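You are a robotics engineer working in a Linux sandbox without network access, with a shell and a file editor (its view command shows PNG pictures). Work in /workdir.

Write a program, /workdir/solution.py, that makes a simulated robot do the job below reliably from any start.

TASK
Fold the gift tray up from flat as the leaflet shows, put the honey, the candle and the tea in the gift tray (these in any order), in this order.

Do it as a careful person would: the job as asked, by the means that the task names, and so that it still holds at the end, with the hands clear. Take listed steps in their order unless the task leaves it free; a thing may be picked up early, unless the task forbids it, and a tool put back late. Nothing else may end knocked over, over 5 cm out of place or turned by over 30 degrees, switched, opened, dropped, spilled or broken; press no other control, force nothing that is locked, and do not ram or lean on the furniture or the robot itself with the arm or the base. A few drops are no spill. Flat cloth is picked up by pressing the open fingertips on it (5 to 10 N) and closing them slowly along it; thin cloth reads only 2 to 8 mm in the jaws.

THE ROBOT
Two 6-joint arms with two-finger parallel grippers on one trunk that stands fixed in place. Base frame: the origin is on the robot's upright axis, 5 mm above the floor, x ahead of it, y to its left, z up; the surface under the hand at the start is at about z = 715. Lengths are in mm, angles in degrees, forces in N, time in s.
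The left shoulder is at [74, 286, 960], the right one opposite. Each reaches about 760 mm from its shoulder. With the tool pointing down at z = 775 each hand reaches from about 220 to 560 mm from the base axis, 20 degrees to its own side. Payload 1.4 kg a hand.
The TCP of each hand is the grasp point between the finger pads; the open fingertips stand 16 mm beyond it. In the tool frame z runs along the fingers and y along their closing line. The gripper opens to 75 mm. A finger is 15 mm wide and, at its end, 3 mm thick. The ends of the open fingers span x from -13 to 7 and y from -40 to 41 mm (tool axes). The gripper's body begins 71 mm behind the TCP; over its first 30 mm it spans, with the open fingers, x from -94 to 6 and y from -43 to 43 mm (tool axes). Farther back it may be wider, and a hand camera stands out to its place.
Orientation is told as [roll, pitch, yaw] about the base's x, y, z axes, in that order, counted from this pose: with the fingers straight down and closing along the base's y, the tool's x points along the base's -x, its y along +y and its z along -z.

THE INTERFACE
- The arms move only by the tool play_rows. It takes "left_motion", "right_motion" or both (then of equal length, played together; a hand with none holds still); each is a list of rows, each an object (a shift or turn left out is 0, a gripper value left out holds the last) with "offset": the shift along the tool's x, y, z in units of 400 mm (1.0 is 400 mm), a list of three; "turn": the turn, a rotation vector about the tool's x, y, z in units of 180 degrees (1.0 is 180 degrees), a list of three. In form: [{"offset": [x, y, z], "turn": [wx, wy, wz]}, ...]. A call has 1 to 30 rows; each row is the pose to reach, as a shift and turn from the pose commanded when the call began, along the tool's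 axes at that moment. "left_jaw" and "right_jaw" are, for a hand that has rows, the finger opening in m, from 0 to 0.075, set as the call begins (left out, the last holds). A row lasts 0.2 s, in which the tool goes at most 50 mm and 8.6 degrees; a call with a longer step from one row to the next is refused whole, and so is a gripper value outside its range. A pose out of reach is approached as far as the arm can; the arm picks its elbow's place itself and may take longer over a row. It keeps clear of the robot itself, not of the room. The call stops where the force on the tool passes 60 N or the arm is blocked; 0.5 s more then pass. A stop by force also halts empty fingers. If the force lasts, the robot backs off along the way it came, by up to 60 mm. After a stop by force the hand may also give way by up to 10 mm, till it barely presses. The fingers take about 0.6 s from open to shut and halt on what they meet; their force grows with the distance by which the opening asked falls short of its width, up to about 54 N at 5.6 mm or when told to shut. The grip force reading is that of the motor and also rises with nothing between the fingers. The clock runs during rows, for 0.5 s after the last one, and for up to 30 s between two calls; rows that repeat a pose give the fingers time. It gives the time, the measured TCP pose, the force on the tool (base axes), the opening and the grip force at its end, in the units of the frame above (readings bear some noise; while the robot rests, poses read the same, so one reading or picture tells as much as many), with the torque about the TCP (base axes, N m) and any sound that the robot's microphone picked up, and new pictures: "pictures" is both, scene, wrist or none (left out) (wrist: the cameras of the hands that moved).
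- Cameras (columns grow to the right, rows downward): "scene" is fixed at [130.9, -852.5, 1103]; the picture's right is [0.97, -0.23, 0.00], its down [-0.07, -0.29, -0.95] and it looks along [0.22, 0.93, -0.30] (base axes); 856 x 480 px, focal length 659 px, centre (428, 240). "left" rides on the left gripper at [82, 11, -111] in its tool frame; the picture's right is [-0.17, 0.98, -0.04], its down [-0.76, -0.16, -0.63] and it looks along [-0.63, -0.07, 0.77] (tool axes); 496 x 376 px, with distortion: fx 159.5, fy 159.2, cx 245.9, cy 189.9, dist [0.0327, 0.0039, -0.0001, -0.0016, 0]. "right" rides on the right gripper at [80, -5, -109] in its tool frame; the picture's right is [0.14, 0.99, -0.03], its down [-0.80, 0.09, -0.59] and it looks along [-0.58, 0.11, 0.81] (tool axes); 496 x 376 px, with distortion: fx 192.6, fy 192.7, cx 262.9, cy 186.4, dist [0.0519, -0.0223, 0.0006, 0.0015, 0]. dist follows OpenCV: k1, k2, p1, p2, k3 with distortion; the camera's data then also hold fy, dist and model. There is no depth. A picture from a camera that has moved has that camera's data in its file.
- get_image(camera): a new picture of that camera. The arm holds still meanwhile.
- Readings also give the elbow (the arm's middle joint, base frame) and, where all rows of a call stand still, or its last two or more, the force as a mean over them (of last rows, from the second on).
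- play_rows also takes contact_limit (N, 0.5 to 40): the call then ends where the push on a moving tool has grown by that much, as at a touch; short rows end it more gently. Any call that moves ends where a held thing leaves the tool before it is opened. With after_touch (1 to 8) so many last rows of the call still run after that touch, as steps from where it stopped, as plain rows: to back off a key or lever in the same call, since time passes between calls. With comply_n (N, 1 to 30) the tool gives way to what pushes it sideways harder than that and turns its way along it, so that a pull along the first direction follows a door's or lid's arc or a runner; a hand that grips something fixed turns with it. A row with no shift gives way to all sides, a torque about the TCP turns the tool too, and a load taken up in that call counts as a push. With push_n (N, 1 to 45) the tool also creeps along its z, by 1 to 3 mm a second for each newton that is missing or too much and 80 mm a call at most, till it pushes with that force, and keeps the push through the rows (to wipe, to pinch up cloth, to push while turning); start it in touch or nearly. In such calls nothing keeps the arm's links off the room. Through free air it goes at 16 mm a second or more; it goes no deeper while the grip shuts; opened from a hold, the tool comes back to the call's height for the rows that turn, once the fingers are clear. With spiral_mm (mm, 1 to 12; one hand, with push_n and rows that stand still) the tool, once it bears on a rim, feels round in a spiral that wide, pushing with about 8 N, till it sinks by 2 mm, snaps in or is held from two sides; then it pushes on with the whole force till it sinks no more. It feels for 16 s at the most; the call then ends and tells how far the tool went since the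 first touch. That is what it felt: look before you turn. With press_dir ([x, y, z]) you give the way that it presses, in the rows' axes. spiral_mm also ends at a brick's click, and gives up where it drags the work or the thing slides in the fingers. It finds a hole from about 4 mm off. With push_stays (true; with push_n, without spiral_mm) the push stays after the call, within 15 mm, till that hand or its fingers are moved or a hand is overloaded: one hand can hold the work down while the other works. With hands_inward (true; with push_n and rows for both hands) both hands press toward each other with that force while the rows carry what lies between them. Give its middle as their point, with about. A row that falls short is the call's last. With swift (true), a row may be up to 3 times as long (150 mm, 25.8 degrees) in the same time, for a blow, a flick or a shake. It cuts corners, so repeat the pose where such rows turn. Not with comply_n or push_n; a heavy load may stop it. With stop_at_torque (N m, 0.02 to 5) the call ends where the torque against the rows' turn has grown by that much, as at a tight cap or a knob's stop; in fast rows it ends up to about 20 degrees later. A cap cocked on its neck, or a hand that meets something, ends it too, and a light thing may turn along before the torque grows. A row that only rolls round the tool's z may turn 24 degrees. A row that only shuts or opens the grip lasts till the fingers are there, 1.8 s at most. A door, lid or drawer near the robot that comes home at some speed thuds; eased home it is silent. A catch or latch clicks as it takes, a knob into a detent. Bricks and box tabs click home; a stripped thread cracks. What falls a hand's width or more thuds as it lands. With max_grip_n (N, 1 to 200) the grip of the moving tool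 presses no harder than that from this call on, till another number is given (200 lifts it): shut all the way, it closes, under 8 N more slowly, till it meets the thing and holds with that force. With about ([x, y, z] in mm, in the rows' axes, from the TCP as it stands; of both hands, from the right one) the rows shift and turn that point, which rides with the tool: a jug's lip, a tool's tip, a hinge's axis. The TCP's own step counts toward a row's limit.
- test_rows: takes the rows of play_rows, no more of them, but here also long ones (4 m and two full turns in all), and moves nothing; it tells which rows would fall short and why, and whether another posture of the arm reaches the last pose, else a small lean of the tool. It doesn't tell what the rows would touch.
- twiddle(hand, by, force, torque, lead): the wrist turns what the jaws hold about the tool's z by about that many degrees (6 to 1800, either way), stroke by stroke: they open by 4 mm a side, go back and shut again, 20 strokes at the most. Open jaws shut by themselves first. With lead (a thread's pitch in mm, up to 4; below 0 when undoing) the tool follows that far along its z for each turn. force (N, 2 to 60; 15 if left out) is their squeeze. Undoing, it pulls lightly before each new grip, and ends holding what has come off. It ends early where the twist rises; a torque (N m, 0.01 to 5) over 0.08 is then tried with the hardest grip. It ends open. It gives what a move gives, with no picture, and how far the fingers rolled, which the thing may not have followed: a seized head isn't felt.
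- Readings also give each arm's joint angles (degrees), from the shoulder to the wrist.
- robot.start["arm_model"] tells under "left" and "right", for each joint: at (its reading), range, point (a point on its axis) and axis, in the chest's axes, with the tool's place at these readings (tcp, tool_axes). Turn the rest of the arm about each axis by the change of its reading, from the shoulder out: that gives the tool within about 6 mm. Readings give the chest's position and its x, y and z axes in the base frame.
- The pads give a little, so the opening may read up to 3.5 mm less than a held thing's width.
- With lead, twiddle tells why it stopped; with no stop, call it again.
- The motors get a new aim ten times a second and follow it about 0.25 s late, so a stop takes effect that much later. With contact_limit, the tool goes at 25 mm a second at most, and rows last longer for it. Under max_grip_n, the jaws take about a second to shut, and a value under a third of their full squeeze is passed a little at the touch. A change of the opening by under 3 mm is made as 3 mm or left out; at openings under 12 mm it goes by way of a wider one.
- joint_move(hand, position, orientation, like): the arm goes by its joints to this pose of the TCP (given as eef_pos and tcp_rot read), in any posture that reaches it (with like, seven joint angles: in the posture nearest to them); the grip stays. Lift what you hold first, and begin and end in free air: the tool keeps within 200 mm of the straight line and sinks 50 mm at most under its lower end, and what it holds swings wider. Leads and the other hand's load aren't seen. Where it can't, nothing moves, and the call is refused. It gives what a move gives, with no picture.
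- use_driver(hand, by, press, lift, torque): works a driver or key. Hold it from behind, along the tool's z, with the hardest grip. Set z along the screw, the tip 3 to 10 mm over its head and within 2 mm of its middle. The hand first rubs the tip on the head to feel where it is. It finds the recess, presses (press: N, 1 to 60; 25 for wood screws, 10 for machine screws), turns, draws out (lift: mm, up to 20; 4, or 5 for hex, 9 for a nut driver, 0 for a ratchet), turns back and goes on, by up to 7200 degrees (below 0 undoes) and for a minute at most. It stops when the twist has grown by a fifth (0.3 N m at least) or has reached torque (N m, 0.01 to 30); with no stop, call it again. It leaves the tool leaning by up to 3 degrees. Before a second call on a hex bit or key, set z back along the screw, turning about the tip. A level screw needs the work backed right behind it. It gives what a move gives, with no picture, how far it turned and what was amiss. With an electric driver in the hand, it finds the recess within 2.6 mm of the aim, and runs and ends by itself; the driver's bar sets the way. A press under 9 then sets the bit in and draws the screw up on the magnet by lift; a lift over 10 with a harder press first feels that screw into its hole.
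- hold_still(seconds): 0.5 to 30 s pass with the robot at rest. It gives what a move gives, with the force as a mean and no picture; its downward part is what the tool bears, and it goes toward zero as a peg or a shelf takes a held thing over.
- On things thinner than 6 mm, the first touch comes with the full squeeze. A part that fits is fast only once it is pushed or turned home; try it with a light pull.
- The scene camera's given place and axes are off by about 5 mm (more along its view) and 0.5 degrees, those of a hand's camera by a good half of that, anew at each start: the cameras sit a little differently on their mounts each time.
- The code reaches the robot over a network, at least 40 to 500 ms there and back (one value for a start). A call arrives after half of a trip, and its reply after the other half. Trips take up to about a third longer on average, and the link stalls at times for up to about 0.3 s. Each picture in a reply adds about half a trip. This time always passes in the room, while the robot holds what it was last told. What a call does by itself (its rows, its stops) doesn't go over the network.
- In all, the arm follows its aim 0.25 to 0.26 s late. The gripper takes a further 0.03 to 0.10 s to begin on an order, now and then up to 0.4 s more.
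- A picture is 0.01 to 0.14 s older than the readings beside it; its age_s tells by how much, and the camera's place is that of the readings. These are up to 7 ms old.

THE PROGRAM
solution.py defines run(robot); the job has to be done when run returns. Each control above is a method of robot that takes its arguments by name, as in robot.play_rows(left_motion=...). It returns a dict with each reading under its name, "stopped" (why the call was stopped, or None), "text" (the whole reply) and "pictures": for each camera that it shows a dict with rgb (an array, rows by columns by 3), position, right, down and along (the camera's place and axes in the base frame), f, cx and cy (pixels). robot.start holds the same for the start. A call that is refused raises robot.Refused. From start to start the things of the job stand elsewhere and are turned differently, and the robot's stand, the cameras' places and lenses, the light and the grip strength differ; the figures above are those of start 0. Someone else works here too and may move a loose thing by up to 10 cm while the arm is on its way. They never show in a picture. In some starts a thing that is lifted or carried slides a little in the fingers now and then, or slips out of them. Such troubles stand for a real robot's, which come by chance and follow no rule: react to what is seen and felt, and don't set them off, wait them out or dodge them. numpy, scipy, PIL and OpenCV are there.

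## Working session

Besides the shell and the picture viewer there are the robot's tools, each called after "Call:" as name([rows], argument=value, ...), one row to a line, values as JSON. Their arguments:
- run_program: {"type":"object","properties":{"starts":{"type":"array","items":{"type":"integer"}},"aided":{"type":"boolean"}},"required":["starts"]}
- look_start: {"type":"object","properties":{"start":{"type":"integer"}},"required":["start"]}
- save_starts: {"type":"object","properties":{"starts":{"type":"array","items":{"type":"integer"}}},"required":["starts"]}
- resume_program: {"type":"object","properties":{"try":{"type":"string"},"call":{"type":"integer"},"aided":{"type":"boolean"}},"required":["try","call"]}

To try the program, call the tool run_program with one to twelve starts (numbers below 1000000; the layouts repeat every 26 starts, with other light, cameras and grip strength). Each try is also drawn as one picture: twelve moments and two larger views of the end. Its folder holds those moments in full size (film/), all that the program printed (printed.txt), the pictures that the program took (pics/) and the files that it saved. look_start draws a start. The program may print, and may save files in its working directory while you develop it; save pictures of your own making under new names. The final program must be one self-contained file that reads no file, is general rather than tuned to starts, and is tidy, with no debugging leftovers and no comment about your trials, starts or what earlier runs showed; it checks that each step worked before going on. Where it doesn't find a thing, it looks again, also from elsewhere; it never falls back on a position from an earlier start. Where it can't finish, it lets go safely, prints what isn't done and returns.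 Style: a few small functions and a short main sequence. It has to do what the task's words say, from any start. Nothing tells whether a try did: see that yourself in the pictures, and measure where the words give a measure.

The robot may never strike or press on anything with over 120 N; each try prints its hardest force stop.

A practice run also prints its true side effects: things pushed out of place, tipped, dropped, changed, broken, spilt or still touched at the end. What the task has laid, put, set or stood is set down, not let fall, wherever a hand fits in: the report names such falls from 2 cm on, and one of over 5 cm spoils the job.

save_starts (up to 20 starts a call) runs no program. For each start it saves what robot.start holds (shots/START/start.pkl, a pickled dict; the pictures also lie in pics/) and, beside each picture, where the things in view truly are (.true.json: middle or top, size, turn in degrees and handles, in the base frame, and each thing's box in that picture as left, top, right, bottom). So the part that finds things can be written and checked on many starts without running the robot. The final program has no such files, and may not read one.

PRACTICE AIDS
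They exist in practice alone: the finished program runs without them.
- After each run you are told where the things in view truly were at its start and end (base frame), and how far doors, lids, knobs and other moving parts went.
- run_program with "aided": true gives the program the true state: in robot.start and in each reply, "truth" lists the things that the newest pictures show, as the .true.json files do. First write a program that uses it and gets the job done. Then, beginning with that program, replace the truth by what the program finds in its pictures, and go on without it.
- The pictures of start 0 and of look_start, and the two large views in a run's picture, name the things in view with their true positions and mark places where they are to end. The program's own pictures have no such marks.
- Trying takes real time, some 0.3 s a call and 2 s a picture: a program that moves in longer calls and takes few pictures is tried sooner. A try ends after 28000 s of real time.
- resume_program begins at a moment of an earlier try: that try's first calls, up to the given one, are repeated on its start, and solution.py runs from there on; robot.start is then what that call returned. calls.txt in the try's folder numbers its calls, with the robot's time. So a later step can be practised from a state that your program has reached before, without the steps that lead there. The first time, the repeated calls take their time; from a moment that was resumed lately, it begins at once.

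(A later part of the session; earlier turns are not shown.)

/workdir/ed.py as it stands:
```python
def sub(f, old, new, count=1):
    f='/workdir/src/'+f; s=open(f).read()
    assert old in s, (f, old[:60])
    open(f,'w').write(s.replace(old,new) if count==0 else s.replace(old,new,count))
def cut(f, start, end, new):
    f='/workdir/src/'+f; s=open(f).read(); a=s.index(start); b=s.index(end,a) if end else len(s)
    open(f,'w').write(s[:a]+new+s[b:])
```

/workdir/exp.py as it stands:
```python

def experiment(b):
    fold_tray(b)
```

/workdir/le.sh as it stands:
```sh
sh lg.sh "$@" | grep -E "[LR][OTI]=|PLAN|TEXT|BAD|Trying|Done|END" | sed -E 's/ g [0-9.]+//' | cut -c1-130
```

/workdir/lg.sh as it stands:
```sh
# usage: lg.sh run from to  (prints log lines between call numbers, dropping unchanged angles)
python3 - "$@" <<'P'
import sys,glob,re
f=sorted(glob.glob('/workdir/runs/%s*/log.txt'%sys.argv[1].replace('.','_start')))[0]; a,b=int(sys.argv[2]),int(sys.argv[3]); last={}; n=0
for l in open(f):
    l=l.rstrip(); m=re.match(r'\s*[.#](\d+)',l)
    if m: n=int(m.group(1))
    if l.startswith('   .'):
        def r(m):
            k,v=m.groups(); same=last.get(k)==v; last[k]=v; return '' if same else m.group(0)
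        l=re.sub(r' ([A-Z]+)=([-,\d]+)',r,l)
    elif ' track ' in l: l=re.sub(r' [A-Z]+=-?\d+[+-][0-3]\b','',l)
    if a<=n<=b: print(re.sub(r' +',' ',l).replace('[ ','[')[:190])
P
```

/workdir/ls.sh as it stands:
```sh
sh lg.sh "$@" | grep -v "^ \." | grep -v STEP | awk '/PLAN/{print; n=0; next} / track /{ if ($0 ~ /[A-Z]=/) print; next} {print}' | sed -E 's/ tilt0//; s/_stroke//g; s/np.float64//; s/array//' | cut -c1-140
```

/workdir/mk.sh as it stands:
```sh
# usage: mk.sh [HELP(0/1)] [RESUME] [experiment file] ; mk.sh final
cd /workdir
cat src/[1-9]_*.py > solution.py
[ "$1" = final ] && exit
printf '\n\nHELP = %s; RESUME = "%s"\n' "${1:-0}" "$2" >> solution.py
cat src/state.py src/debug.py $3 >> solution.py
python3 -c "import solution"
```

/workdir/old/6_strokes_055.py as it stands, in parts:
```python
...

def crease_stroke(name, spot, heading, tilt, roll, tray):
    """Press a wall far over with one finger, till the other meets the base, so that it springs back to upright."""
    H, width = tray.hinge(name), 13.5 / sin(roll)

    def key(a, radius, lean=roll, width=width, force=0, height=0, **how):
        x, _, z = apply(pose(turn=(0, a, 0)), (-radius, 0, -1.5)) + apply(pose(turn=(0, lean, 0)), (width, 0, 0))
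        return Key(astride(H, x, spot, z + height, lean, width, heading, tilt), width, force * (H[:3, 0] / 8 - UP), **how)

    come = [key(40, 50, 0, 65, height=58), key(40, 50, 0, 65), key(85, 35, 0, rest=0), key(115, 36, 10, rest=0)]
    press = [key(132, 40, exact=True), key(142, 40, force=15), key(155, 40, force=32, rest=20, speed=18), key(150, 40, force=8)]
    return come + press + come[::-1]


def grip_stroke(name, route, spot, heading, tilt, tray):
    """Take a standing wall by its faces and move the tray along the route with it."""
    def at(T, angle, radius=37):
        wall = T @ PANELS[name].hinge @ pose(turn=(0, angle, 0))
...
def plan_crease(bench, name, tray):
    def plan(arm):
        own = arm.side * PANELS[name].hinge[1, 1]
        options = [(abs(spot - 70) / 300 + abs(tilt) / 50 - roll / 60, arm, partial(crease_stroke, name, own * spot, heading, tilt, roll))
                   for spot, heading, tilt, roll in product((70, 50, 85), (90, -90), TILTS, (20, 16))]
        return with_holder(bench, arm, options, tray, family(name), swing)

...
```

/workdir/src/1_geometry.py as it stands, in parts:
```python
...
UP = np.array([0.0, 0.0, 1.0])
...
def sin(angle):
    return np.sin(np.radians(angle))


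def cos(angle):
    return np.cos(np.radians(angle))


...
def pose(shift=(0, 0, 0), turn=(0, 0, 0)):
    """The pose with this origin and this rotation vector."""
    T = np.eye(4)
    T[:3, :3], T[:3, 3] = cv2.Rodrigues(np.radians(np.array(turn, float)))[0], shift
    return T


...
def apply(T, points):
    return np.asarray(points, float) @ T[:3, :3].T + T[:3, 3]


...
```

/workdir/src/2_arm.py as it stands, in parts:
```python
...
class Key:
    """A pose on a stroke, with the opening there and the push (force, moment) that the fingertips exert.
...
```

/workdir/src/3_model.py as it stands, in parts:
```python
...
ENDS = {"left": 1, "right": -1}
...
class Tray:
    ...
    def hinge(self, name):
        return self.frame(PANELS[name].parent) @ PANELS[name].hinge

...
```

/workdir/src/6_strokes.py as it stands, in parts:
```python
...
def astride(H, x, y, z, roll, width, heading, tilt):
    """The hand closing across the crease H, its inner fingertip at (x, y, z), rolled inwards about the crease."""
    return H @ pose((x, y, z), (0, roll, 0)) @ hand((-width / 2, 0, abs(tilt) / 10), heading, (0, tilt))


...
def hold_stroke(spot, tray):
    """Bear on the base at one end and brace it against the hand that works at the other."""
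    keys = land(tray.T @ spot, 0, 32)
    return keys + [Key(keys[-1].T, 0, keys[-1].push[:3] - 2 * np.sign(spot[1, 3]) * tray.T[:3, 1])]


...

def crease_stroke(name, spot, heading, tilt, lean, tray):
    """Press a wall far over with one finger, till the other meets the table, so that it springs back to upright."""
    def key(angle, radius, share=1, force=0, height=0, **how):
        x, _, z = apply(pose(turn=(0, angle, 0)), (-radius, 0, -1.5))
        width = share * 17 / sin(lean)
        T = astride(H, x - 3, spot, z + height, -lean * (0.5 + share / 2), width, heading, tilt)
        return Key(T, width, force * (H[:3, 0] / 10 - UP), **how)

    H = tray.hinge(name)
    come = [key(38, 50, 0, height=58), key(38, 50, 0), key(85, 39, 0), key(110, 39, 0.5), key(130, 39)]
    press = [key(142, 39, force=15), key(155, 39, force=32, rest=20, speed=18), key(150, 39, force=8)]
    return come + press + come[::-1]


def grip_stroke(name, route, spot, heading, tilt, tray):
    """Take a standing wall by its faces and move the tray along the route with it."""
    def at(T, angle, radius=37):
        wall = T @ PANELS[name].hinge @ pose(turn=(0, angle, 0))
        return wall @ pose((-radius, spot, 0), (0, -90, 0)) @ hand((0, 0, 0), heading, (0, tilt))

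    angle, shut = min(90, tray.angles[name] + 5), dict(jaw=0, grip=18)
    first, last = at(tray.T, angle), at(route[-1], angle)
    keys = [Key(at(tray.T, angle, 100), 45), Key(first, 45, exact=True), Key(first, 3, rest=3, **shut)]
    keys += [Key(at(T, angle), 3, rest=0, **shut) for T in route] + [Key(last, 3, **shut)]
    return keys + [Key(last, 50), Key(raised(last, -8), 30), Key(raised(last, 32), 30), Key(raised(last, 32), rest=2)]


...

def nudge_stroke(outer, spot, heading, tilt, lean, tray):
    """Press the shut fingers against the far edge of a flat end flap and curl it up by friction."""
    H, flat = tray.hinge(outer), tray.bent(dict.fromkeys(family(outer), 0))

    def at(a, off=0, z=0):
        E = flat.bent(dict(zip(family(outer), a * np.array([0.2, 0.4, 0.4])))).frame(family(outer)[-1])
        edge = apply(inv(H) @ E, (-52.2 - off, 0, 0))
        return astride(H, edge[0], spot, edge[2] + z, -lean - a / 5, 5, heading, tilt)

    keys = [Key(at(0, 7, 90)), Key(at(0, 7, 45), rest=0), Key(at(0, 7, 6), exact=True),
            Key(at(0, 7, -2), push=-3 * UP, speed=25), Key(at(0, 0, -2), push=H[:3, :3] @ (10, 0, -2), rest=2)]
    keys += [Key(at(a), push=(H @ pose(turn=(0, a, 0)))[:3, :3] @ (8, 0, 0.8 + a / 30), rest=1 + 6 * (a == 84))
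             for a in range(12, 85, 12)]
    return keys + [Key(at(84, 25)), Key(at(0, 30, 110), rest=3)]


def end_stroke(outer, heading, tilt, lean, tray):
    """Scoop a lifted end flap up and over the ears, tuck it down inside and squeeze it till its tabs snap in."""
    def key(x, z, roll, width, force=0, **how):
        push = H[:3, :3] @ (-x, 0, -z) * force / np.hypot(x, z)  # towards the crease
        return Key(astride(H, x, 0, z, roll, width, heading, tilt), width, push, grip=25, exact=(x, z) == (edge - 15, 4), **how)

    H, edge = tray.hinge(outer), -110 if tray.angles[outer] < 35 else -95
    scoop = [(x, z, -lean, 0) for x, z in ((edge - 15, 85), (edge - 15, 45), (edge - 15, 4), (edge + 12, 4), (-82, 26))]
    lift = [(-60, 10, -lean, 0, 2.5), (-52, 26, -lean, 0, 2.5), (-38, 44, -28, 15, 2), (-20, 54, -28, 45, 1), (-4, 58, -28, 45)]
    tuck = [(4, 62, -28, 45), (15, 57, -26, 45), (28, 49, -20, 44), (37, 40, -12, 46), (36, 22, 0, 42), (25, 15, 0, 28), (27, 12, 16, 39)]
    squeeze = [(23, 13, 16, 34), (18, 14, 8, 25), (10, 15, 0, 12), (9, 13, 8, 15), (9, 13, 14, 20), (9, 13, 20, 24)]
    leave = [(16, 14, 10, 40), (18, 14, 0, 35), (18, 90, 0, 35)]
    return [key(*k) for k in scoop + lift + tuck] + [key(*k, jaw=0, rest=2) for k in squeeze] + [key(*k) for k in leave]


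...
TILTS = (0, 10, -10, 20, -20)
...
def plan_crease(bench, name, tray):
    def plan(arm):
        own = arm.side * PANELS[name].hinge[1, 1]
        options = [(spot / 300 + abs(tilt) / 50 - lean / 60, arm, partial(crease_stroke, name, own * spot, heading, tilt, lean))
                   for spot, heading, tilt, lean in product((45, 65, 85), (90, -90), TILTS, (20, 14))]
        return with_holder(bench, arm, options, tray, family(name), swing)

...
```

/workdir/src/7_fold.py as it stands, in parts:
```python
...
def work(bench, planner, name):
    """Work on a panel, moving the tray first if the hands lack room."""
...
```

Call:
resume_program(try="051_start1", call=192, aided=true)

```text
start 1: the program ran to its end; ended at 682 s after 105 calls; force stops 0; side effects: gift is still touched; picture: runs/056_start1/film.png
truly, at the start (base frame, mm): gift tray middle [331.0, 6.0, 728.0], turned -126.0 degrees; honey middle [536.0, 274.0, 757.0], turned 123.0 degrees; gift tray inside top [334.0, 3.0, 729.0], turned -126.0 degrees; candle middle [203.0, -351.0, 762.0], turned 82.0 degrees; tea middle [441.0, -353.0, 762.0], turned 138.0 degrees; gift tray right back ear middle [328.0, -153.0, 728.0], turned to 0.0 degrees (shut 90.0, open 0.0); gift tray front wall middle [256.0, 61.0, 728.0], turned to 0.0 degrees (shut 90.0, open 0.0); gift tray right front ear middle [180.0, -44.0, 728.0], turned to 0.0 degrees (shut 90.0, open 0.0); gift tray right outer wall middle [254.0, -99.0, 728.0], turned to 0.0 degrees (shut 90.0, open 0.0); gift tray left front ear middle [333.0, 164.0, 728.0], turned to 0.0 degrees (shut 90.0, open 0.0); gift tray left outer wall middle [408.0, 110.0, 728.0], turned to 0.0 degrees (shut 90.0, open 0.0); gift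 tray back wall middle [406.0, -50.0, 728.0], turned to 0.0 degrees (shut 90.0, open 0.0); gift tray right wall top middle [236.0, -123.0, 728.0], turned to 0.0 degrees (shut 90.0, open 0.0); gift tray right inner wall middle [219.0, -147.0, 728.0], turned to 0.0 degrees (shut 90.0, open 0.0); gift tray left wall top middle [425.0, 134.0, 728.0], turned to 0.0 degrees (shut 90.0, open 0.0); gift tray left back ear middle [481.0, 56.0, 728.0], turned to 0.0 degrees (shut 90.0, open 0.0)
truly, at the end (base frame, mm): gift tray middle [426.0, 38.0, 728.0], turned -101.0 degrees; honey middle [536.0, 274.0, 757.0], turned 123.0 degrees; gift tray inside top [430.0, 37.0, 729.0], turned -101.0 degrees; candle middle [203.0, -351.0, 762.0], turned 82.0 degrees; tea middle [441.0, -353.0, 762.0], turned 138.0 degrees; gift tray right outer wall middle [401.0, -90.0, 728.0], turned to 0.1 degrees (shut 90.0, open 0.0); gift tray back wall middle [497.0, 24.0, 754.0], turned to 76.8 degrees (shut 90.0, open 0.0); gift tray front wall middle [357.0, 51.0, 754.0], turned to 82.2 degrees (shut 90.0, open 0.0); gift tray right front ear middle [332.0, -76.0, 753.0], turned to 0.2 degrees (shut 90.0, open 0.0); gift tray right back ear middle [472.0, -103.0, 752.0], turned to -1.1 degrees (shut 90.0, open 0.0); gift tray right wall top middle [395.0, -119.0, 728.0], turned to -0.0 degrees (shut 90.0, open 0.0); gift tray right inner wall middle [389.0, -148.0, 728.0], turned to -0.0 degrees (shut 90.0, open 0.0); gift tray left front ear middle [383.0, 178.0, 753.0], turned to 1.4 degrees (shut 90.0, open 0.0); gift tray left outer wall middle [451.0, 165.0, 728.0], turned to 0.3 degrees (shut 90.0, open 0.0); gift tray left back ear middle [522.0, 151.0, 752.0], turned to -1.0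 degrees (shut 90.0, open 0.0); gift tray left wall top middle [457.0, 195.0, 728.0], turned to -0.0 degrees (shut 90.0, open 0.0)
truly, parts that move: gift tray right back ear turns from 90 (shut) to 0 (open) degrees: 0 at the start, -1.2 to 0 on the way, -1.1 at the end; gift tray front wall turns from 90 (shut) to 0 (open) degrees: 0 at the start, 0 to 103 on the way, 82.2 at the end; gift tray right front ear turns from 90 (shut) to 0 (open) degrees: 0 at the start, 0 to 0.2 on the way, 0.2 at the end; gift tray right outer wall turns from 90 (shut) to 0 (open) degrees: 0 at the start, 0 to 0.1 on the way, 0.1 at the end; gift tray left front ear turns from 90 (shut) to 0 (open) degrees: 0 at the start, 0 to 4.1 on the way, 1.4 at the end; gift tray left outer wall turns from 90 (shut) to 0 (open) degrees: 0 at the start, 0 to 0.6 on the way, 0.3 at the end; gift tray back wall turns from 90 (shut) to 0 (open) degrees: 0 at the start, 0 to 77.3 on the way, 76.8 at the end; gift tray right wall top turns from 90 (shut) to 0 (open) degrees: 0 at the start, 0 to 0 on the way, -0 at the end
    if HELP and a[-1] != 'pack' and STEPS.count(STEPS[-1]) > 3 + 2 * ('outer' in a[-1]): raise RuntimeError('stuck')
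RuntimeError: stuck
END calls 297 time 681.4 cpu 36
```

```bash
cd /workdir; cat c9.out; sh lg.sh 056 192 260 | sed -E 's/ g [0-9.]+//' | grep -E "W=|PLAN|TEXT|rror|Setback|BAD" | cut -c1-150; sh ls.sh 056 260 900 | cut -c1-160
```

```text
0 (276,-35,5) g>(381,-15,0)  g>(381,25,11)  g>(381,25,0)  g>(321,-55,0)  g>(381,-15,0)  g>(351,65,0)  155s
1 (331,6,-36) g>(376,6,0)  g>(391,86,0)  roe:0.4 31s
2 (343,-14,-1) g>(388,-14,-1)  g>(418,26,-1)  g>(388,6,-1)  g>(418,-34,-1)  loe:0.3 g>(388,26,-1)  44s
3 (402,82,0) fwc:0.3 g>(402,82,-12)  g>(357,2,-6)  91s
4 (386,106,-13) g>(386,66,-1)  g>(386,26,-1)  g>(386,66,10)  25s
5 (424,81,-8) g>(394,41,-2)  g>(424,41,-2)  g>(394,21,-2)  29s
#192 t434 PLAN 1.0 l grip_stroke ['front wall', 0, -90, 0]
 .193 l [-84 2 98] err [-1 2 -3] F [2 -4 -1] w 44.8 (370,-9,-2) FW=78 BW=77 LBE=-1 RBE=-1
 .199 l [-70 0 40] err [1 0 1] F [1 0 1] w 2.5 (371,-9,-2) FW=82
#206 t487 PLAN 0.5 r hold_stroke [] + 0.9 l crease_stroke ['front wall', np.float64(85.0), 90, 20, 14]
 .221 l [-75 86 39] err [-1 1 -3] F [-3 -1 2] w 0.0 (404,32,-1) FW=84
 .222 l [-86 87 31] err [-11 2 -6] F [2 0 -2] w 35.0 (405,32,-2) FW=91 LFE=3
 .223 l [-95 87 20] err [-15 2 -6] F [-2 2 4] w 69.7 (407,32,-3) FW=101 LFE=1
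 .224 l [-94 93 7] err [-20 8 -13] F [-2 1 17] w 69.4 (408,33,-3) FW=96 LFE=2
 .225 l [-98 95 3] err [-29 10 -10] F [-2 2 43] w 69.4 (409,33,-3) FW=97 LFE=3
 .226 l [-95 94 6] err [-23 9 -9] F [-2 4 11] w 69.7 (409,33,-3) FW=95
 .227 l [-97 92 16] err [-17 7 -10] F [0 0 -2] w 69.7 (409,33,-3) FW=90
 .228 l [-80 87 33] err [-4 2 -4] F [-1 0 -3] w 34.7 (409,33,-4) FW=89 LFE=1
 .229 l [-73 85 41] err [2 0 -1] F [-2 0 0] w 0.0 (409,33,-4) FW=82
#233 track (409,33,-4) d[1.6 3.7 -1.4] 2.4 tilt0 BW=77+4
#233 t546 PLAN 0.5 r hold_stroke [] + 1.0 l crease_stroke ['front wall', np.float64(85.0), 90, 20, 20]
 .238 l [-77 86 41] err [-2 1 -1] F [-3 0 1] w 0.0 (409,33,-4) FW=84
 .239 l [-83 86 33] err [-13 1 -4] F [0 1 3] w 24.9 (409,33,-4) FW=93
 .240 l [-86 85 20] err [-17 0 -6] F [-1 2 4] w 49.8 (411,34,-5) FW=103
 .241 l [-84 90 9] err [-21 5 -11] F [-2 1 17] w 49.3 (413,34,-5) FW=100
 .242 l [-89 91 5] err [-30 6 -8] F [-5 3 45] w 49.0 (414,35,-6) FW=94
 .243 l [-85 89 8] err [-24 4 -7] F [-3 6 14] w 49.6 (415,35,-6) FW=92
 .244 l [-87 88 16] err [-18 3 -9] F [1 3 -4] w 49.8 (415,35,-6) FW=86 LFE=2
 .245 l [-74 87 35] err [-4 2 -3] F [-1 -1 -2] w 24.6 (416,35,-7) FW=88 BW=76 LFE=1
 .246 l [-74 87 41] err [1 2 -1] F [0 0 -2] w 0.0 (416,35,-7) FW=82
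#250 t583 PLAN 0.5 r hold_stroke [] + 1.0 l crease_stroke ['front wall', np.float64(85.0), 90, 20, 20]
 .255 l [-77 87 41] err [-2 2 -1] F [-2 0 1] w 0.0 (416,35,-7) FW=84
 .256 l [-83 87 32] err [-13 2 -6] F [0 1 1] w 24.9 (416,35,-7) FW=89 LFE=2
 .257 l [-87 86 19] err [-17 1 -7] F [-2 2 3] w 49.8 (418,36,-8) FW=100 LFE=1
 .258 l [-85 92 9] err [-21 7 -11] F [-4 0 21] w 49.3 (419,36,-8) FW=95
 .259 l [-89 91 5] err [-31 6 -7] F [-5 2 46] w 49.3 (420,36,-9) FW=93 LFE=2
 .260 l [-85 90 9] err [-25 5 -7] F [-6 4 13] w 49.6 (420,36,-9) FW=91
#267 t620 PLAN 0.5 r hold [] + 1.0 l crease ['front wall', (85.0), 90, 20, 20]
Traceback (most recent call last):
 File "solution.py", line 1560, in run
 experiment(Bench(spy)) if 'experiment' in globals() else main(spy)
 ~~~~~~~~~~^^^^^^^^^^^^
 File "solution.py", line 1567, in experiment
 fold_tray(b)
 ~~~~~~~~~^^^
 File "solution.py", line 1291, in fold_tray
 fold(bench, plan_crease, wall, 83, 5)
 ~~~~^^^^^^^^^^^^^^^^^^^^^^^^^^^^^^^^^
 File "solution.py", line 1267, in fold
 repeat(bench, partial(work, bench, planner, name), lambda: bench.tray.angles[name] >= least, tries, "fold the " + name)
 ~~~~~~^^^^^^^^^^^^^^^^^^^^^^^^^^^^^^^^^^^^^^^^^^^^^^^^^^^^^^^^^^^^^^^^^^^^^^^^^^^^^^^^^^^^^^^^^^^^^^^^^^^^^^^^^^^^^^^^^
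 File "solution.py", line 1259, in repeat
 step()
 ~~~~^^
 File "solution.py", line 1506, in g
 x = before(*a, **k) if before else None; r = None
 ~~~~~~^^^^^^^^^
 File "solution.py", line 1544, in on_step
RuntimeError: stuck

END calls 297 time 681.4 cpu 36
```

```bash
cd /workdir && pkill -f c9.py; python3 - <<'P'
from ed import *
cut('6_strokes.py','def crease_stroke','def grip_stroke','''def crease_stroke(name, spot, heading, tilt, roll, tray):
    """Press a wall far over with one finger, till the other meets the base, so that it springs back to upright."""
    H, span = tray.hinge(name), 13.5 / sin(roll)

    def key(angle, radius, lean=roll, width=span, force=0, height=0, **how):
        x, _, z = apply(pose(turn=(0, angle, 0)), (-radius, 0, -1.5)) + apply(pose(turn=(0, lean, 0)), (width, 0, 0))
        push = 3.5 * bool(force) * H[:3, 0] - force * UP
        return Key(astride(H, x, spot, z + height, lean, width, heading, tilt), width, push, **how)

    come = [key(40, 50, 0, 65, height=58), key(40, 50, 0, 65), key(80, 35, 12)]
    press = [key(105, 36, force=1), key(118, 39, force=4), key(130, 40, force=8), key(142, 40, force=15),
             key(155, 40, force=32, rest=20, speed=18), key(150, 40, force=8), key(120, 38)]
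    return come + press + come[::-1]


''')
sub('6_strokes.py','abs(tilt) / 50 - lean / 60, arm, partial(crease_stroke, name, own * spot, heading, tilt, lean))','abs(tilt) / 50 - roll / 60, arm, partial(crease_stroke, name, own * spot, heading, tilt, roll))')
sub('6_strokes.py','for spot, heading, tilt, lean in product((45, 65, 85), (90, -90), TILTS, (20, 14))]','for spot, heading, tilt, roll in product((45, 65, 85), (90, -90), TILTS, (22, 16))]')
P
sh mk.sh 1 051_start1/s192 exp.py; (OMP_NUM_THREADS=1 python3 c9.py 'range(26)' > c9.out 2>&1 &)
```

```text
(no output)
```

Call:
resume_program(try="051_start1", call=192, aided=true)

```text
start 1: the program ran to its end; ended at 1122 s after 353 calls; force stops 0; side effects: gift is still touched; picture: runs/057_start1/film.png
truly, at the start (base frame, mm): gift tray middle [331.0, 6.0, 728.0], turned -126.0 degrees; honey middle [536.0, 274.0, 757.0], turned 123.0 degrees; gift tray inside top [334.0, 3.0, 729.0], turned -126.0 degrees; candle middle [203.0, -351.0, 762.0], turned 82.0 degrees; tea middle [441.0, -353.0, 762.0], turned 138.0 degrees; gift tray right back ear middle [328.0, -153.0, 728.0], turned to 0.0 degrees (shut 90.0, open 0.0); gift tray front wall middle [256.0, 61.0, 728.0], turned to 0.0 degrees (shut 90.0, open 0.0); gift tray right front ear middle [180.0, -44.0, 728.0], turned to 0.0 degrees (shut 90.0, open 0.0); gift tray right outer wall middle [254.0, -99.0, 728.0], turned to 0.0 degrees (shut 90.0, open 0.0); gift tray left front ear middle [333.0, 164.0, 728.0], turned to 0.0 degrees (shut 90.0, open 0.0); gift tray left outer wall middle [408.0, 110.0, 728.0], turned to 0.0 degrees (shut 90.0, open 0.0); gift tray back wall middle [406.0, -50.0, 728.0], turned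 to 0.0 degrees (shut 90.0, open 0.0); gift tray right wall top middle [236.0, -123.0, 728.0], turned to 0.0 degrees (shut 90.0, open 0.0); gift tray right inner wall middle [219.0, -147.0, 728.0], turned to 0.0 degrees (shut 90.0, open 0.0); gift tray left wall top middle [425.0, 134.0, 728.0], turned to 0.0 degrees (shut 90.0, open 0.0); gift tray left back ear middle [481.0, 56.0, 728.0], turned to 0.0 degrees (shut 90.0, open 0.0)
truly, at the end (base frame, mm): gift tray middle [376.0, -6.0, 728.0], turned -95.0 degrees; honey middle [536.0, 274.0, 757.0], turned 123.0 degrees; gift tray inside top [380.0, -6.0, 729.0], turned -95.0 degrees; candle middle [203.0, -351.0, 762.0], turned 82.0 degrees; tea middle [441.0, -353.0, 762.0], turned 138.0 degrees; gift tray left inner wall middle [384.0, 90.0, 754.0], turned to 87.0 degrees (shut 90.0, open 0.0); gift tray left outer wall middle [385.0, 97.0, 754.0], turned to 89.5 degrees (shut 90.0, open 0.0); gift tray left wall top middle [384.0, 94.0, 780.0], turned to 92.2 degrees (shut 90.0, open 0.0); gift tray left front ear middle [347.0, 97.0, 753.0], turned to 89.6 degrees (shut 90.0, open 0.0); gift tray right wall top middle [367.0, -106.0, 781.0], turned to 84.3 degrees (shut 90.0, open 0.0); gift tray front wall middle [309.0, 0.0, 754.0], turned to 89.4 degrees (shut 90.0, open 0.0); gift tray back wall middle [442.0, -11.0, 754.0], turned to 89.6 degrees (shut 90.0, open 0.0); gift tray right inner wall middle [367.0, -102.0, 755.0], turned to 94.9 degrees (shut 90.0, open 0.0); gift tray right outer wall middle [367.0, -109.0, 754.0], turned to 89.5 degrees (shut 90.0, open 0.0); gift tray right front ear middle [330.0, -102.0, 753.0], turned to 89.6 degrees (shut 90.0, open 0.0); gift tray right back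 ear middle [404.0, -109.0, 753.0], turned to 89.6 degrees (shut 90.0, open 0.0)
truly, parts that move: gift tray right back ear turns from 90 (shut) to 0 (open) degrees: 0 at the start, -34.3 to 151.4 on the way, 89.6 at the end; gift tray front wall turns from 90 (shut) to 0 (open) degrees: 0 at the start, 0 to 158.7 on the way, 89.4 at the end; gift tray right front ear turns from 90 (shut) to 0 (open) degrees: 0 at the start, -71.5 to 153.1 on the way, 89.6 at the end; gift tray right outer wall turns from 90 (shut) to 0 (open) degrees: 0 at the start, 0 to 90.5 on the way, 89.5 at the end; gift tray left front ear turns from 90 (shut) to 0 (open) degrees: 0 at the start, -71.5 to 150.7 on the way, 89.6 at the end; gift tray left outer wall turns from 90 (shut) to 0 (open) degrees: 0 at the start, 0 to 90.9 on the way, 89.5 at the end; gift tray back wall turns from 90 (shut) to 0 (open) degrees: 0 at the start, 0 to 148.3 on the way, 89.6 at the end; gift tray right wall top turns from 90 (shut) to 0 (open) degrees: 0 at the start, -0.5 to 99.8 on the way, 84.3 at the end
END calls 545 time 1121.3 cpu 39
```

```bash
cd /workdir; cat c9.out; sh lg.sh 057 192 250 | sed -E 's/ g [0-9.]+//' | grep -E "W=|PLAN|TEXT|rror|Setback|BAD" | cut -c1-150; sh ls.sh 057 250 900 | cut -c1-160
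```

```text
0 (276,-35,5) g>(381,-15,0)  lbee:0.3 loe:0.0 g>(351,65,0)  40s
1 (331,6,-36) g>(376,6,0)  11s
2 (343,-14,-1) g>(388,-14,-1)  g>(388,26,10)  g>(388,26,-1)  g>(418,-54,16)  g>(388,-14,-1)  g>(388,26,-1)  71s
3 (402,82,0) g>(402,82,-12)  g>(357,2,-6)  85s
4 (386,106,-13) g>(386,66,-1)  g>(386,26,-1)  g>(386,66,10)  25s
5 (424,81,-8) g>(394,41,-2)  9s
6 (446,70,0) g>(416,50,0)  g>(401,30,0)  g>(401,70,0)  g>(431,130,-24)  roe:0.1 79s
7 (457,69,5) g>(412,89,5)  g>(457,9,-18)  65s
8 (349,48,15) g>(364,68,3)  g>(379,68,15)  g>(349,48,-2)  g>(409,108,21)  g>(319,88,-8)  roe:0.2 144s
9 (353,17,-8) g>(383,17,-2)  g>(323,97,-2)  88s
10 (332,169,28) g>(377,129,-1)  g>(377,69,-13)  g>(377,69,-1)  g>(317,69,-1)  102s
11 (396,-99,-6) g>(381,-19,0)  g>(381,21,0)  15s
12 (411,-2,23) g>(381,58,0)  g>(426,18,17)  74s
13 (333,-120,-14) g>(378,-60,-2)  g>(408,-100,-32)  g>(363,-20,-2)  99s
14 (387,-151,-4) loe:0.1 24s
15 (394,14,-36) g>(379,34,0)  bwc:0.4 g>(409,74,5)  g>(424,34,11)  51s
#192 t434 PLAN 0.5 l hold_stroke [] + 1.0 r crease_stroke ['front wall', np.float64(-85.0), 90, -20, 22]
 .193 l [-3 58 93] err [-3 3 -3] F [3 -2 -1] w 0.0 (370,-9,-2) FW=78 BW=77 LBE=-1 RBE=-1
 .206 r [-57 -86 33] err [-1 -1 0] F [-3 -1 0] w 36.4 (370,-9,-2) FW=84
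 .207 r [-30 -85 28] err [11 0 -4] F [-6 -1 1] w 36.4 (372,-10,-1) FW=113
 .208 r [-22 -85 26] err [10 0 -6] F [-6 -1 3] w 36.7 (373,-10,0) FW=122
 .209 r [-13 -85 21] err [11 0 -7] F [-5 -1 8] w 36.7 (373,-10,0) FW=135 LFE=-2 RFE=-2
 .210 r [-8 -84 19] err [10 1 -4] F [-5 1 17] w 37.0 (373,-10,0) FW=144 LFE=-20 RFE=-20
 .211 r [-3 -83 12] err [10 2 -3] F [-8 -1 35] w 36.7 (374,-10,0) FW=158 LFE=-71 RFE=-71
 .212 r [-5 -84 10] err [10 1 -7] F [-2 0 4] w 36.7 (374,-10,0) FW=157 LFE=-68 RFE=-68
 .213 r [-33 -84 26] err [-2 1 -4] F [3 1 -2] w 36.4 (374,-10,0) FW=110 LFE=-39 RFE=-39
 .214 r [-61 -85 31] err [-5 0 -3] F [3 0 0] w 36.4 (374,-10,0) FW=93
#218 t488 PLAN 0.4 l hold_stroke [] + 1.0 r crease_stroke ['back wall', np.float64(85.0), -90, 10, 22]
#223 track (374,-11,0) d[3.6 1.8 0.2] 2.2 tilt0 BW=77+4
 .235 r [55 -86 29] err [-1 -1 -4] F [4 1 -2] w 36.1 (374,-11,0) BW=89
 .236 r [29 -89 26] err [-12 -4 -4] F [3 1 0] w 36.4 (368,-13,-3) BW=112
 .237 r [20 -88 22] err [-12 -3 -8] F [4 1 3] w 36.4 (368,-13,-4) BW=128
 .238 r [15 -89 20] err [-9 -4 -7] F [4 0 8] w 36.7 (367,-13,-4) BW=136 LBE=-3 RBE=-3
 .239 r [13 -90 17] err [-6 -5 -4] F [2 -1 18] w 37.0 (367,-13,-4) BW=142 LBE=-16 RBE=-16
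 .240 r [15 -93 14] err [1 -8 0] F [3 -1 36] w 37.0 (367,-13,-4) BW=148 LBE=-34 RBE=-34
 .241 r [14 -89 14] err [-1 -4 -3] F [3 0 3] w 36.7 (366,-13,-4) BW=144 LBE=-25 RBE=-25
 .242 r [32 -89 28] err [0 -3 -2] F [0 0 -2] w 36.1 (366,-13,-4) BW=105 LBE=-16 RBE=-16
 .243 r [58 -85 34] err [1 0 1] F [-3 -2 1] w 36.1 (366,-13,-4) BW=87
#247 track (366,-13,-4) d[5.7 1.3 -1.7] 2.0 tilt0 FW=93-4 LBE=-16+5
#247 t550 PLAN 1.0 r hold_stroke [] + 1.0 l ear_stroke ['left front ear', 75, 45, array([0., 12.])]
#269 t601 PLAN 0.4 r hold [] + 1.0 l ear ['left back ear', 75, 0, ([12., 0.])]
#289 t650 PLAN 1.0 l hold [] + 1.0 r ear ['right front ear', -60, 0, ([8.5, -8.5])]
#311 t702 PLAN 1.0 l hold [] + 1.0 r ear ['right back ear', -30, 0, ([0., 0.])]
#320 t725 PLAN 1.0 r hold [] + 1.0 l nudge ['left outer', 0, 90, 0, 5]
#351 track (372,-16,-5) d[2.6 3.4 0.8] 3.1 BW=82+4
#351 t780 PLAN 1.0 r hold [] + 1.0 l nudge ['left outer', 0, 90, 0, 5]
#353 track (372,-15,-5) d[2.6 0.9 0.9] 3.1 BW=82+5
#368 track (372,-16,-5) d[3.6 3.6 1.9] 3.2 BW=82+5 LT=24+6
#368 t810 PLAN 0.7 r hold [] + 1.0 l end ['left outer', 90, 0, 42]
#373 track (372,-16,-5) d[3.6 0.7 1.5] 1.8 BW=82+4 LO=3-4 LT=24+5
#382 track (372,-16,-5) d[2.4 1.9 0.9] 2.9 BW=82+4 LO=3-4 LT=24+5
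#407 TEXT heard: click, click
#413 track (374,-15,-6) d[2.5 1.5 1.2] 1.9 LFE=89-7 LBE=89-5 LT=92-92 LI=86+23
#413 t889 PLAN 1.0 l hold [] + 1.0 r nudge ['right outer', 0, -90, 0, 5]
#445 t948 PLAN 1.0 l hold [] + 1.0 r nudge ['right outer', 0, -90, 0, 5]
#463 t979 PLAN 1.0 l hold [] + 1.0 r nudge ['right outer', 0, -90, 0, 5]
#482 t1012 PLAN 1.0 l hold [] + 1.0 r nudge ['right outer', 0, -90, 0, 5]
#500 track (375,-5,-6) d[1.2 0.2 -0.1] 1.9 RO=11-11
#500 t1042 PLAN 0.8 l hold [] + 0.3 r end ['right outer', -90, -10, 28]
#539 TEXT heard: click, click
#545 track (376,-6,-5) d[3.5 2. 1.1] 2.1 BW=89+4 RFE=89-6 RBE=89-6 RT=84-38 RI=94-5
END calls 545 time 1121.3 cpu 39
```

```bash
cd /workdir && sh lg.sh 057 336 368 | sed -E 's/ g [0-9.]+//; s/ w 0.0//' | cut -c1-100; sh lg.sh 057 448 500 | sed -E 's/ g [0-9.]+//; s/ w 0.0//' | cut -c1-100 | grep -v -E "^ .4(6[3-9]|7[0-9]|8[0-6])"
```

```text
 .336 l [1 224 90] err [1 -1 -2] F [-2 0 1] (370,-13,-4)
 .337 l [-4 225 6] err [-4 0 -1] F [0 1 1] (370,-13,-4)
 .338 l [-4 226 5] err [-4 2 -2] F [-3 0 2] (370,-13,-4)
 .339 l [0 224 7] err [0 -1 0] F [-4 1 1] (370,-13,-4)
 .340 l [-1 224 -2] err [-1 0 -2] F [0 1 8] (370,-13,-4)
 .341 l [3 215 -1] err [3 -3 -1] F [-4 10 1] (371,-15,-5)
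 .342 l [4 213 15] err [4 -4 0] F [0 6 -1] (372,-16,-5) LO=4 LT=5 LI=4
 .343 l [3 209 29] err [3 -4 1] F [0 7 -1] (372,-16,-5) LO=6 LT=10 LI=9
 .344 l [4 204 39] err [4 -3 -2] F [-1 6 0] (372,-16,-5) LO=8 LT=14 LI=13
 .345 l [3 197 47] err [3 -2 -5] F [1 6 1] (372,-16,-5) LT=23 LI=14
 .346 l [0 168 59] err [0 -22 -2] F [2 0 -1] (372,-16,-5) LT=15 LI=-1
 .347 l [-1 162 62] err [-1 -17 -7] F [1 0 -1] (372,-16,-5)
 .348 l [1 156 62] err [1 -10 -11] F [0 0 0] (372,-16,-5)
 .349 l [3 165 100] err [3 -4 2] F [-1 0 -1] (372,-16,-5)
 .350 l [2 249 112] err [2 1 1] F [0 -1 -2] (372,-16,-5)
#351 track (372,-16,-5) d[2.6 3.4 0.8] 3.1 tilt0 BW=82+4
#351 t780 STEP left outer
#351 t780 PLAN 1.0 r hold_stroke [] + 1.0 l nudge_stroke ['left outer', 0, 90, 0, 5]
 .352 l [-2 225 90] err [-2 0 -1] F [0 1 2] (372,-15,-5)
#353 track (372,-15,-5) d[2.6 0.9 0.9] 3.1 tilt0 BW=82+5
 .354 l [-3 225 88] err [-3 0 -3] F [-2 0 1] (372,-15,-5)
 .355 l [-3 225 4] err [-3 0 -3] F [1 0 1] (372,-15,-5)
 .356 l [0 225 8] err [0 0 0] F [-2 0 -1] (372,-15,-5)
 .357 l [-3 225 -3] err [-3 0 -2] F [1 2 9] (372,-15,-5)
 .358 l [-2 215 -3] err [-2 -3 -2] F [-2 10 2] (372,-16,-5)
 .359 l [-2 206 18] err [-2 -11 3] F [0 6 1] (372,-16,-5) LT=31 LI=6
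 .360 l [-2 195 30] err [-2 -18 1] F [0 3 -1] (372,-16,-5) LT=41 LI=11
 .361 l [-2 187 40] err [-2 -20 -1] F [-1 3 0] (372,-16,-5) LO=6 LT=43
 .362 l [-2 182 46] err [-2 -17 -6] F [0 3 -2] (372,-16,-5) LO=10
 .363 l [-2 176 52] err [-2 -13 -9] F [2 2 -2] (372,-16,-5) LO=14 LT=44
 .364 l [-2 171 56] err [-2 -8 -12] F [0 2 -2] (372,-16,-5) LO=16 LT=47
 .365 l [-2 166 58] err [-2 0 -15] F [1 2 -1] (372,-16,-5) LT=50
 .366 l [1 173 97] err [1 4 -1] F [1 0 -1] (372,-16,-5) LO=3 LT=24
 .367 l [-1 249 110] err [-1 1 -1] F [1 1 -1] (372,-16,-5)
#368 track (372,-16,-5) d[3.6 3.6 1.9] 3.2 tilt0 BW=82+5 LT=24+6
#368 t810 STEP left outer
#368 t810 PLAN 0.7 r hold_stroke [] + 1.0 l end_stroke ['left outer', 90, 0, 42]
 .448 r [-2 -224 90] err [-1 1 -1] F [0 0 1] (374,-10,-6)
 .449 r [-3 -224 5] err [-3 1 -2] F [1 0 2] (374,-10,-6)
 .450 r [-3 -225 5] err [-2 0 -2] F [1 1 -2] (374,-10,-6)
 .451 r [0 -226 7] err [0 -1 0] F [1 -1 -2] (374,-10,-6)
 .452 r [0 -227 -2] err [0 -2 -2] F [0 1 4] (374,-10,-6)
 .453 r [1 -215 0] err [1 3 1] F [-4 -11 1] (375,-9,-6)
 .454 r [1 -212 17] err [1 4 2] F [2 -5 -1] (375,-8,-6) RO=4 RT=6 RI=5
 .455 r [-1 -184 35] err [-1 29 6] F [1 0 -1] (375,-8,-6)
 .456 r [6 -177 45] err [6 30 4] F [1 0 -1] (375,-8,-6)
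 .457 r [6 -173 54] err [6 26 3] F [0 1 -1] (375,-8,-6)
 .458 r [3 -167 60] err [3 22 -1] F [1 0 -1] (375,-8,-6)
 .459 r [3 -163 65] err [3 15 -3] F [0 0 -2] (375,-8,-6)
 .460 r [5 -156 67] err [5 10 -6] F [1 -2 -2] (375,-8,-6)
 .461 r [2 -167 100] err [2 1 2] F [1 0 -2] (375,-8,-6)
 .462 r [0 -247 114] err [0 1 3] F [0 1 -1] (375,-8,-6)
#463 track (375,-8,-6) d[2.1 1. -1. ] 1.9 tilt0
#463 t979 STEP right outer
#463 t979 PLAN 1.0 l hold_stroke [] + 1.0 r nudge_stroke ['right outer', 0, -90, 0, 5]
#465 track (375,-8,-6) d[0.7 3. -1.1] 2.2 tilt0
#482 track (375,-6,-5) d[1.9 1. -0.9] 1.1 tilt0
#482 t1012 STEP right outer
#482 t1012 PLAN 1.0 l hold_stroke [] + 1.0 r nudge_stroke ['right outer', 0, -90, 0, 5]
#484 track (375,-6,-5) d[1.1 2.7 -0.6] 1.1 tilt0
 .487 r [-2 -225 7] err [-2 0 -1] F [-3 0 1] (375,-6,-5)
 .488 r [1 -225 8] err [1 0 1] F [-3 -1 1] (375,-6,-5) LI=87
 .489 r [0 -226 -3] err [0 -1 -2] F [0 0 10] (375,-6,-5)
 .490 r [-1 -216 -3] err [-1 2 -3] F [-3 -12 1] (375,-5,-6)
 .491 r [-2 -214 14] err [-2 3 -1] F [2 -6 -2] (375,-4,-6) RO=4 RT=5 RI=4
 .492 r [-2 -210 26] err [-2 3 -3] F [3 -6 -1] (375,-4,-6) RO=6 RT=9 RI=8
 .493 r [-1 -204 38] err [-1 3 -3] F [-1 -6 0] (375,-4,-6) RO=9 RT=14 RI=13
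 .494 r [-1 -195 48] err [-1 4 -4] F [0 -5 0] (375,-4,-6) RO=8 RT=28 RI=14
 .495 r [-1 -178 56] err [-1 12 -5] F [1 -2 1] (375,-4,-6) RO=6 RT=51 RI=13
 .496 r [-1 -172 60] err [-1 6 -8] F [1 -3 0] (375,-4,-6) RO=8 RT=54
 .497 r [0 -165 61] err [0 1 -12] F [1 -3 0] (375,-4,-6) RO=11 RT=59 RI=12
 .498 r [0 -170 96] err [0 -1 -2] F [0 0 -2] (375,-5,-6) RT=29
 .499 r [0 -249 112] err [0 -1 1] F [0 0 -2] (375,-5,-6)
#500 track (375,-5,-6) d[1.2 0.2 -0.1] 1.9 tilt0 RO=11-11
#500 t1042 STEP right outer
#500 t1042 PLAN 0.8 l hold_stroke [] + 0.3 r end_stroke ['right outer', -90, -10, 28]
```

```bash
cd /workdir && sh le.sh 057 385 412 | cut -c1-120;  sh le.sh 057 517 543 | cut -c1-120
```

```text
 .390 l [-1 187 27] err [-1 2 0] F [2 2 -2] w 0.0 (372,-15,-5) LO=9 LT=32 LI=2
 .391 l [0 163 14] err [0 -1 3] F [0 2 2] w 0.0 (372,-15,-5) LO=12 LT=43 LI=6
 .392 l [-1 154 24] err [-1 -2 -3] F [3 2 -3] w 0.0 (372,-15,-5) LO=26 LT=34 LI=3
 .393 l [-2 148 38] err [-2 0 -4] F [0 1 -3] w 14.8 (372,-15,-5) LFE=85 LO=50 LT=27 LI=1
 .394 l [-2 149 40] err [-2 6 -5] F [-1 1 -2] w 44.8 (372,-15,-5) LFE=87 LBE=84 LO=64
 .395 l [0 132 48] err [0 5 -1] F [-1 2 -2] w 44.8 (372,-15,-5) LFE=88 LBE=87 LO=79
 .396 l [0 124 53] err [1 5 0] F [0 2 -2] w 44.8 (372,-15,-5) LFE=89 LBE=88 LO=86
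 .397 l [0 117 51] err [0 8 3] F [-3 3 3] w 44.8 (372,-15,-5) LFE=90 LBE=90 LO=90 LT=37 LI=2
 .398 l [-1 114 51] err [-1 18 8] F [-2 8 7] w 44.5 (372,-15,-5) LFE=93 LBE=92 LT=57 LI=4
 .399 l [0 98 47] err [0 9 10] F [-3 4 6] w 44.8 (372,-15,-5) FW=87 BW=84 LFE=101 LBE=96 LT=85 LI=9
 .400 l [2 84 35] err [2 -5 12] F [-3 3 4] w 41.7 (372,-15,-5) BW=86 LFE=90 LBE=90 LT=99 LI=14
 .401 l [3 93 29] err [3 0 12] F [0 0 6] w 27.7 (372,-15,-5) LI=39
 .402 l [3 92 24] err [3 -3 5] F [-3 3 2] w 38.9 (372,-15,-5) LI=44
 .403 l [4 100 27] err [4 4 8] F [3 -2 1] w 22.7 (372,-15,-5) LT=76 LI=91
 .404 l [4 101 27] err [4 3 10] F [2 1 2] w 10.9 (372,-15,-5) LT=69 LI=110
 .405 l [5 101 27] err [5 2 10] F [3 -2 3] w 8.7 (372,-15,-5) BW=85 LFE=89 LBE=89 LT=62 LI=117
 .406 l [5 102 26] err [5 0 10] F [-2 4 4] w 10.4 (373,-15,-5) LFE=90 LBE=90 LT=71 LI=108
#407 TEXT heard: click, click
 .407 l [5 103 26] err [6 -1 9] F [-2 6 3] w 12.9 (374,-15,-6) LT=82 LI=98
 .408 l [6 104 26] err [6 -1 7] F [-4 7 3] w 16.0 (374,-15,-6) LT=93 LI=86
 .409 l [2 109 22] err [2 2 3] F [3 -3 0] w 40.0 (374,-15,-6) FW=88 BW=87 LFE=89 LBE=89 LO=89 LT=92
 .522 r [-2 -189 29] err [-2 -3 0] F [0 -2 -2] w 0.0 (375,-6,-6) RO=5 RT=43 RI=4
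 .523 r [1 -162 17] err [1 2 5] F [-3 -4 2] w 0.0 (375,-6,-6) RO=6 RT=64 RI=9
 .524 r [0 -159 26] err [0 -3 -2] F [0 -5 -2] w 0.0 (375,-6,-6) RO=15 RT=61 RI=6
 .525 r [0 -153 39] err [0 -4 -3] F [0 -3 0] w 14.8 (375,-6,-6) RO=35 RI=5
 .526 r [0 -147 46] err [0 -4 0] F [0 -3 0] w 44.5 (375,-6,-6) RFE=86 RBE=86 RO=57 RT=54 RI=4
 .527 r [0 -130 51] err [0 -3 1] F [-1 -3 -1] w 44.8 (375,-6,-6) RFE=88 RBE=88 RO=74 RT=49 RI=3
 .528 r [-1 -122 53] err [-1 -2 0] F [1 -2 -1] w 44.8 (375,-6,-6) RO=81 RT=45
 .529 r [-1 -108 53] err [-1 1 4] F [-4 -3 2] w 44.8 (375,-6,-6) RFE=90 RBE=90 RO=90 RT=50
 .530 r [-2 -99 51] err [-2 -3 7] F [-3 -4 5] w 44.5 (375,-6,-6) RT=70 RI=6
 .531 r [-2 -86 45] err [-2 3 7] F [-3 -3 3] w 44.8 (375,-6,-6) RT=86 RI=9
 .532 r [-2 -83 35] err [-2 5 11] F [-4 -3 5] w 41.7 (375,-6,-6) RT=99 RI=15
 .533 r [-2 -94 27] err [-2 -2 9] F [-2 -2 4] w 20.2 (375,-6,-6) RI=56
 .534 r [-1 -91 19] err [-1 3 0] F [-5 -3 0] w 38.9 (375,-6,-6) RT=98 RI=50
 .535 r [0 -99 21] err [0 -2 1] F [3 2 -1] w 24.6 (375,-6,-6) RT=75 RI=92
 .536 r [-2 -100 23] err [-2 -2 5] F [2 -1 1] w 11.2 (375,-6,-6) BW=87 RT=68 RI=111
 .537 r [0 -100 22] err [0 -1 5] F [4 2 1] w 8.7 (375,-6,-6) RFE=89 RBE=89 RT=61 RI=118
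 .538 r [-1 -100 22] err [-1 1 6] F [-3 -6 2] w 10.4 (375,-6,-5) RFE=90 RBE=90 RT=70 RI=109
#539 TEXT heard: click, click
 .539 r [0 -102 22] err [0 2 4] F [-4 -7 2] w 13.4 (375,-6,-5) RT=79 RI=100
 .540 r [0 -103 23] err [0 3 4] F [-3 -5 1] w 16.2 (376,-6,-5) BW=88 RT=85 RI=95
 .541 r [-2 -107 21] err [-2 0 1] F [3 2 -1] w 40.0 (376,-6,-5) FW=89 BW=89 RFE=89 RBE=89 RO=89 RT=84 RI=94
```

```bash
cd /workdir && python3 - <<'P'
from ed import *
cut('6_strokes.py','def nudge_stroke','def end_stroke','''def nudge_stroke(outer, spot, heading, tilt, lean, tray):
    """Slide the shut fingers along the table against the far edge of a flat end flap and lever it up by friction."""
    H = tray.hinge(outer) @ pose((-53, 0, 0))

    def key(angle, off=0, z=0, along=0, down=0, **how):
        way = np.array([cos(angle), 0, -sin(angle)])
        x, _, up = -way * (59 + off)
        T = astride(H, x, spot, up + z, -lean - angle / 5, 5, heading, tilt)
        return Key(T, push=H[:3, :3] @ way * along - down * UP, **how)

    keys = [key(0, 7, 90), key(0, 7, 45, rest=0), key(0, 7, 6, exact=True), key(0, 7, -2, 0, 3, speed=25),
            key(0, 0, -2, 12, 11), key(0, 0, -2, 12, 5)]
    keys += [key(angle, along=12 - angle / 10, rest=8 * (angle == 72)) for angle in range(12, 73, 12)]
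    return keys + [key(60, 30), key(0, 30, 110, rest=3)]


''')
sub('6_strokes.py','(36, 22, 0, 42), (25, 15, 0, 28), (27, 12, 16, 39)]','(36, 20, 0, 42), (25, 12, 0, 28), (27, 10, 16, 39)]')
sub('6_strokes.py','[(23, 13, 16, 34), (18, 14, 8, 25), (10, 15, 0, 12), (9, 13, 8, 15), (9, 13, 14, 20), (9, 13, 20, 24)]','[(23, 11, 16, 34), (18, 12, 8, 25), (10, 13, 0, 12), (9, 12, 8, 15), (9, 12, 14, 20), (9, 12, 20, 24)]')
sub('6_strokes.py','keys[-1].push[:3] - 2 * np.sign','keys[-1].push[:3] - 3 * np.sign')
open('exp.py','w').write('''
def experiment(b):
    for e in ENDS: work(b, plan_nudge, e + ' outer')
''')
P
sh mk.sh 1 057_start1/s320 exp.py
```

```text
(no output)
```

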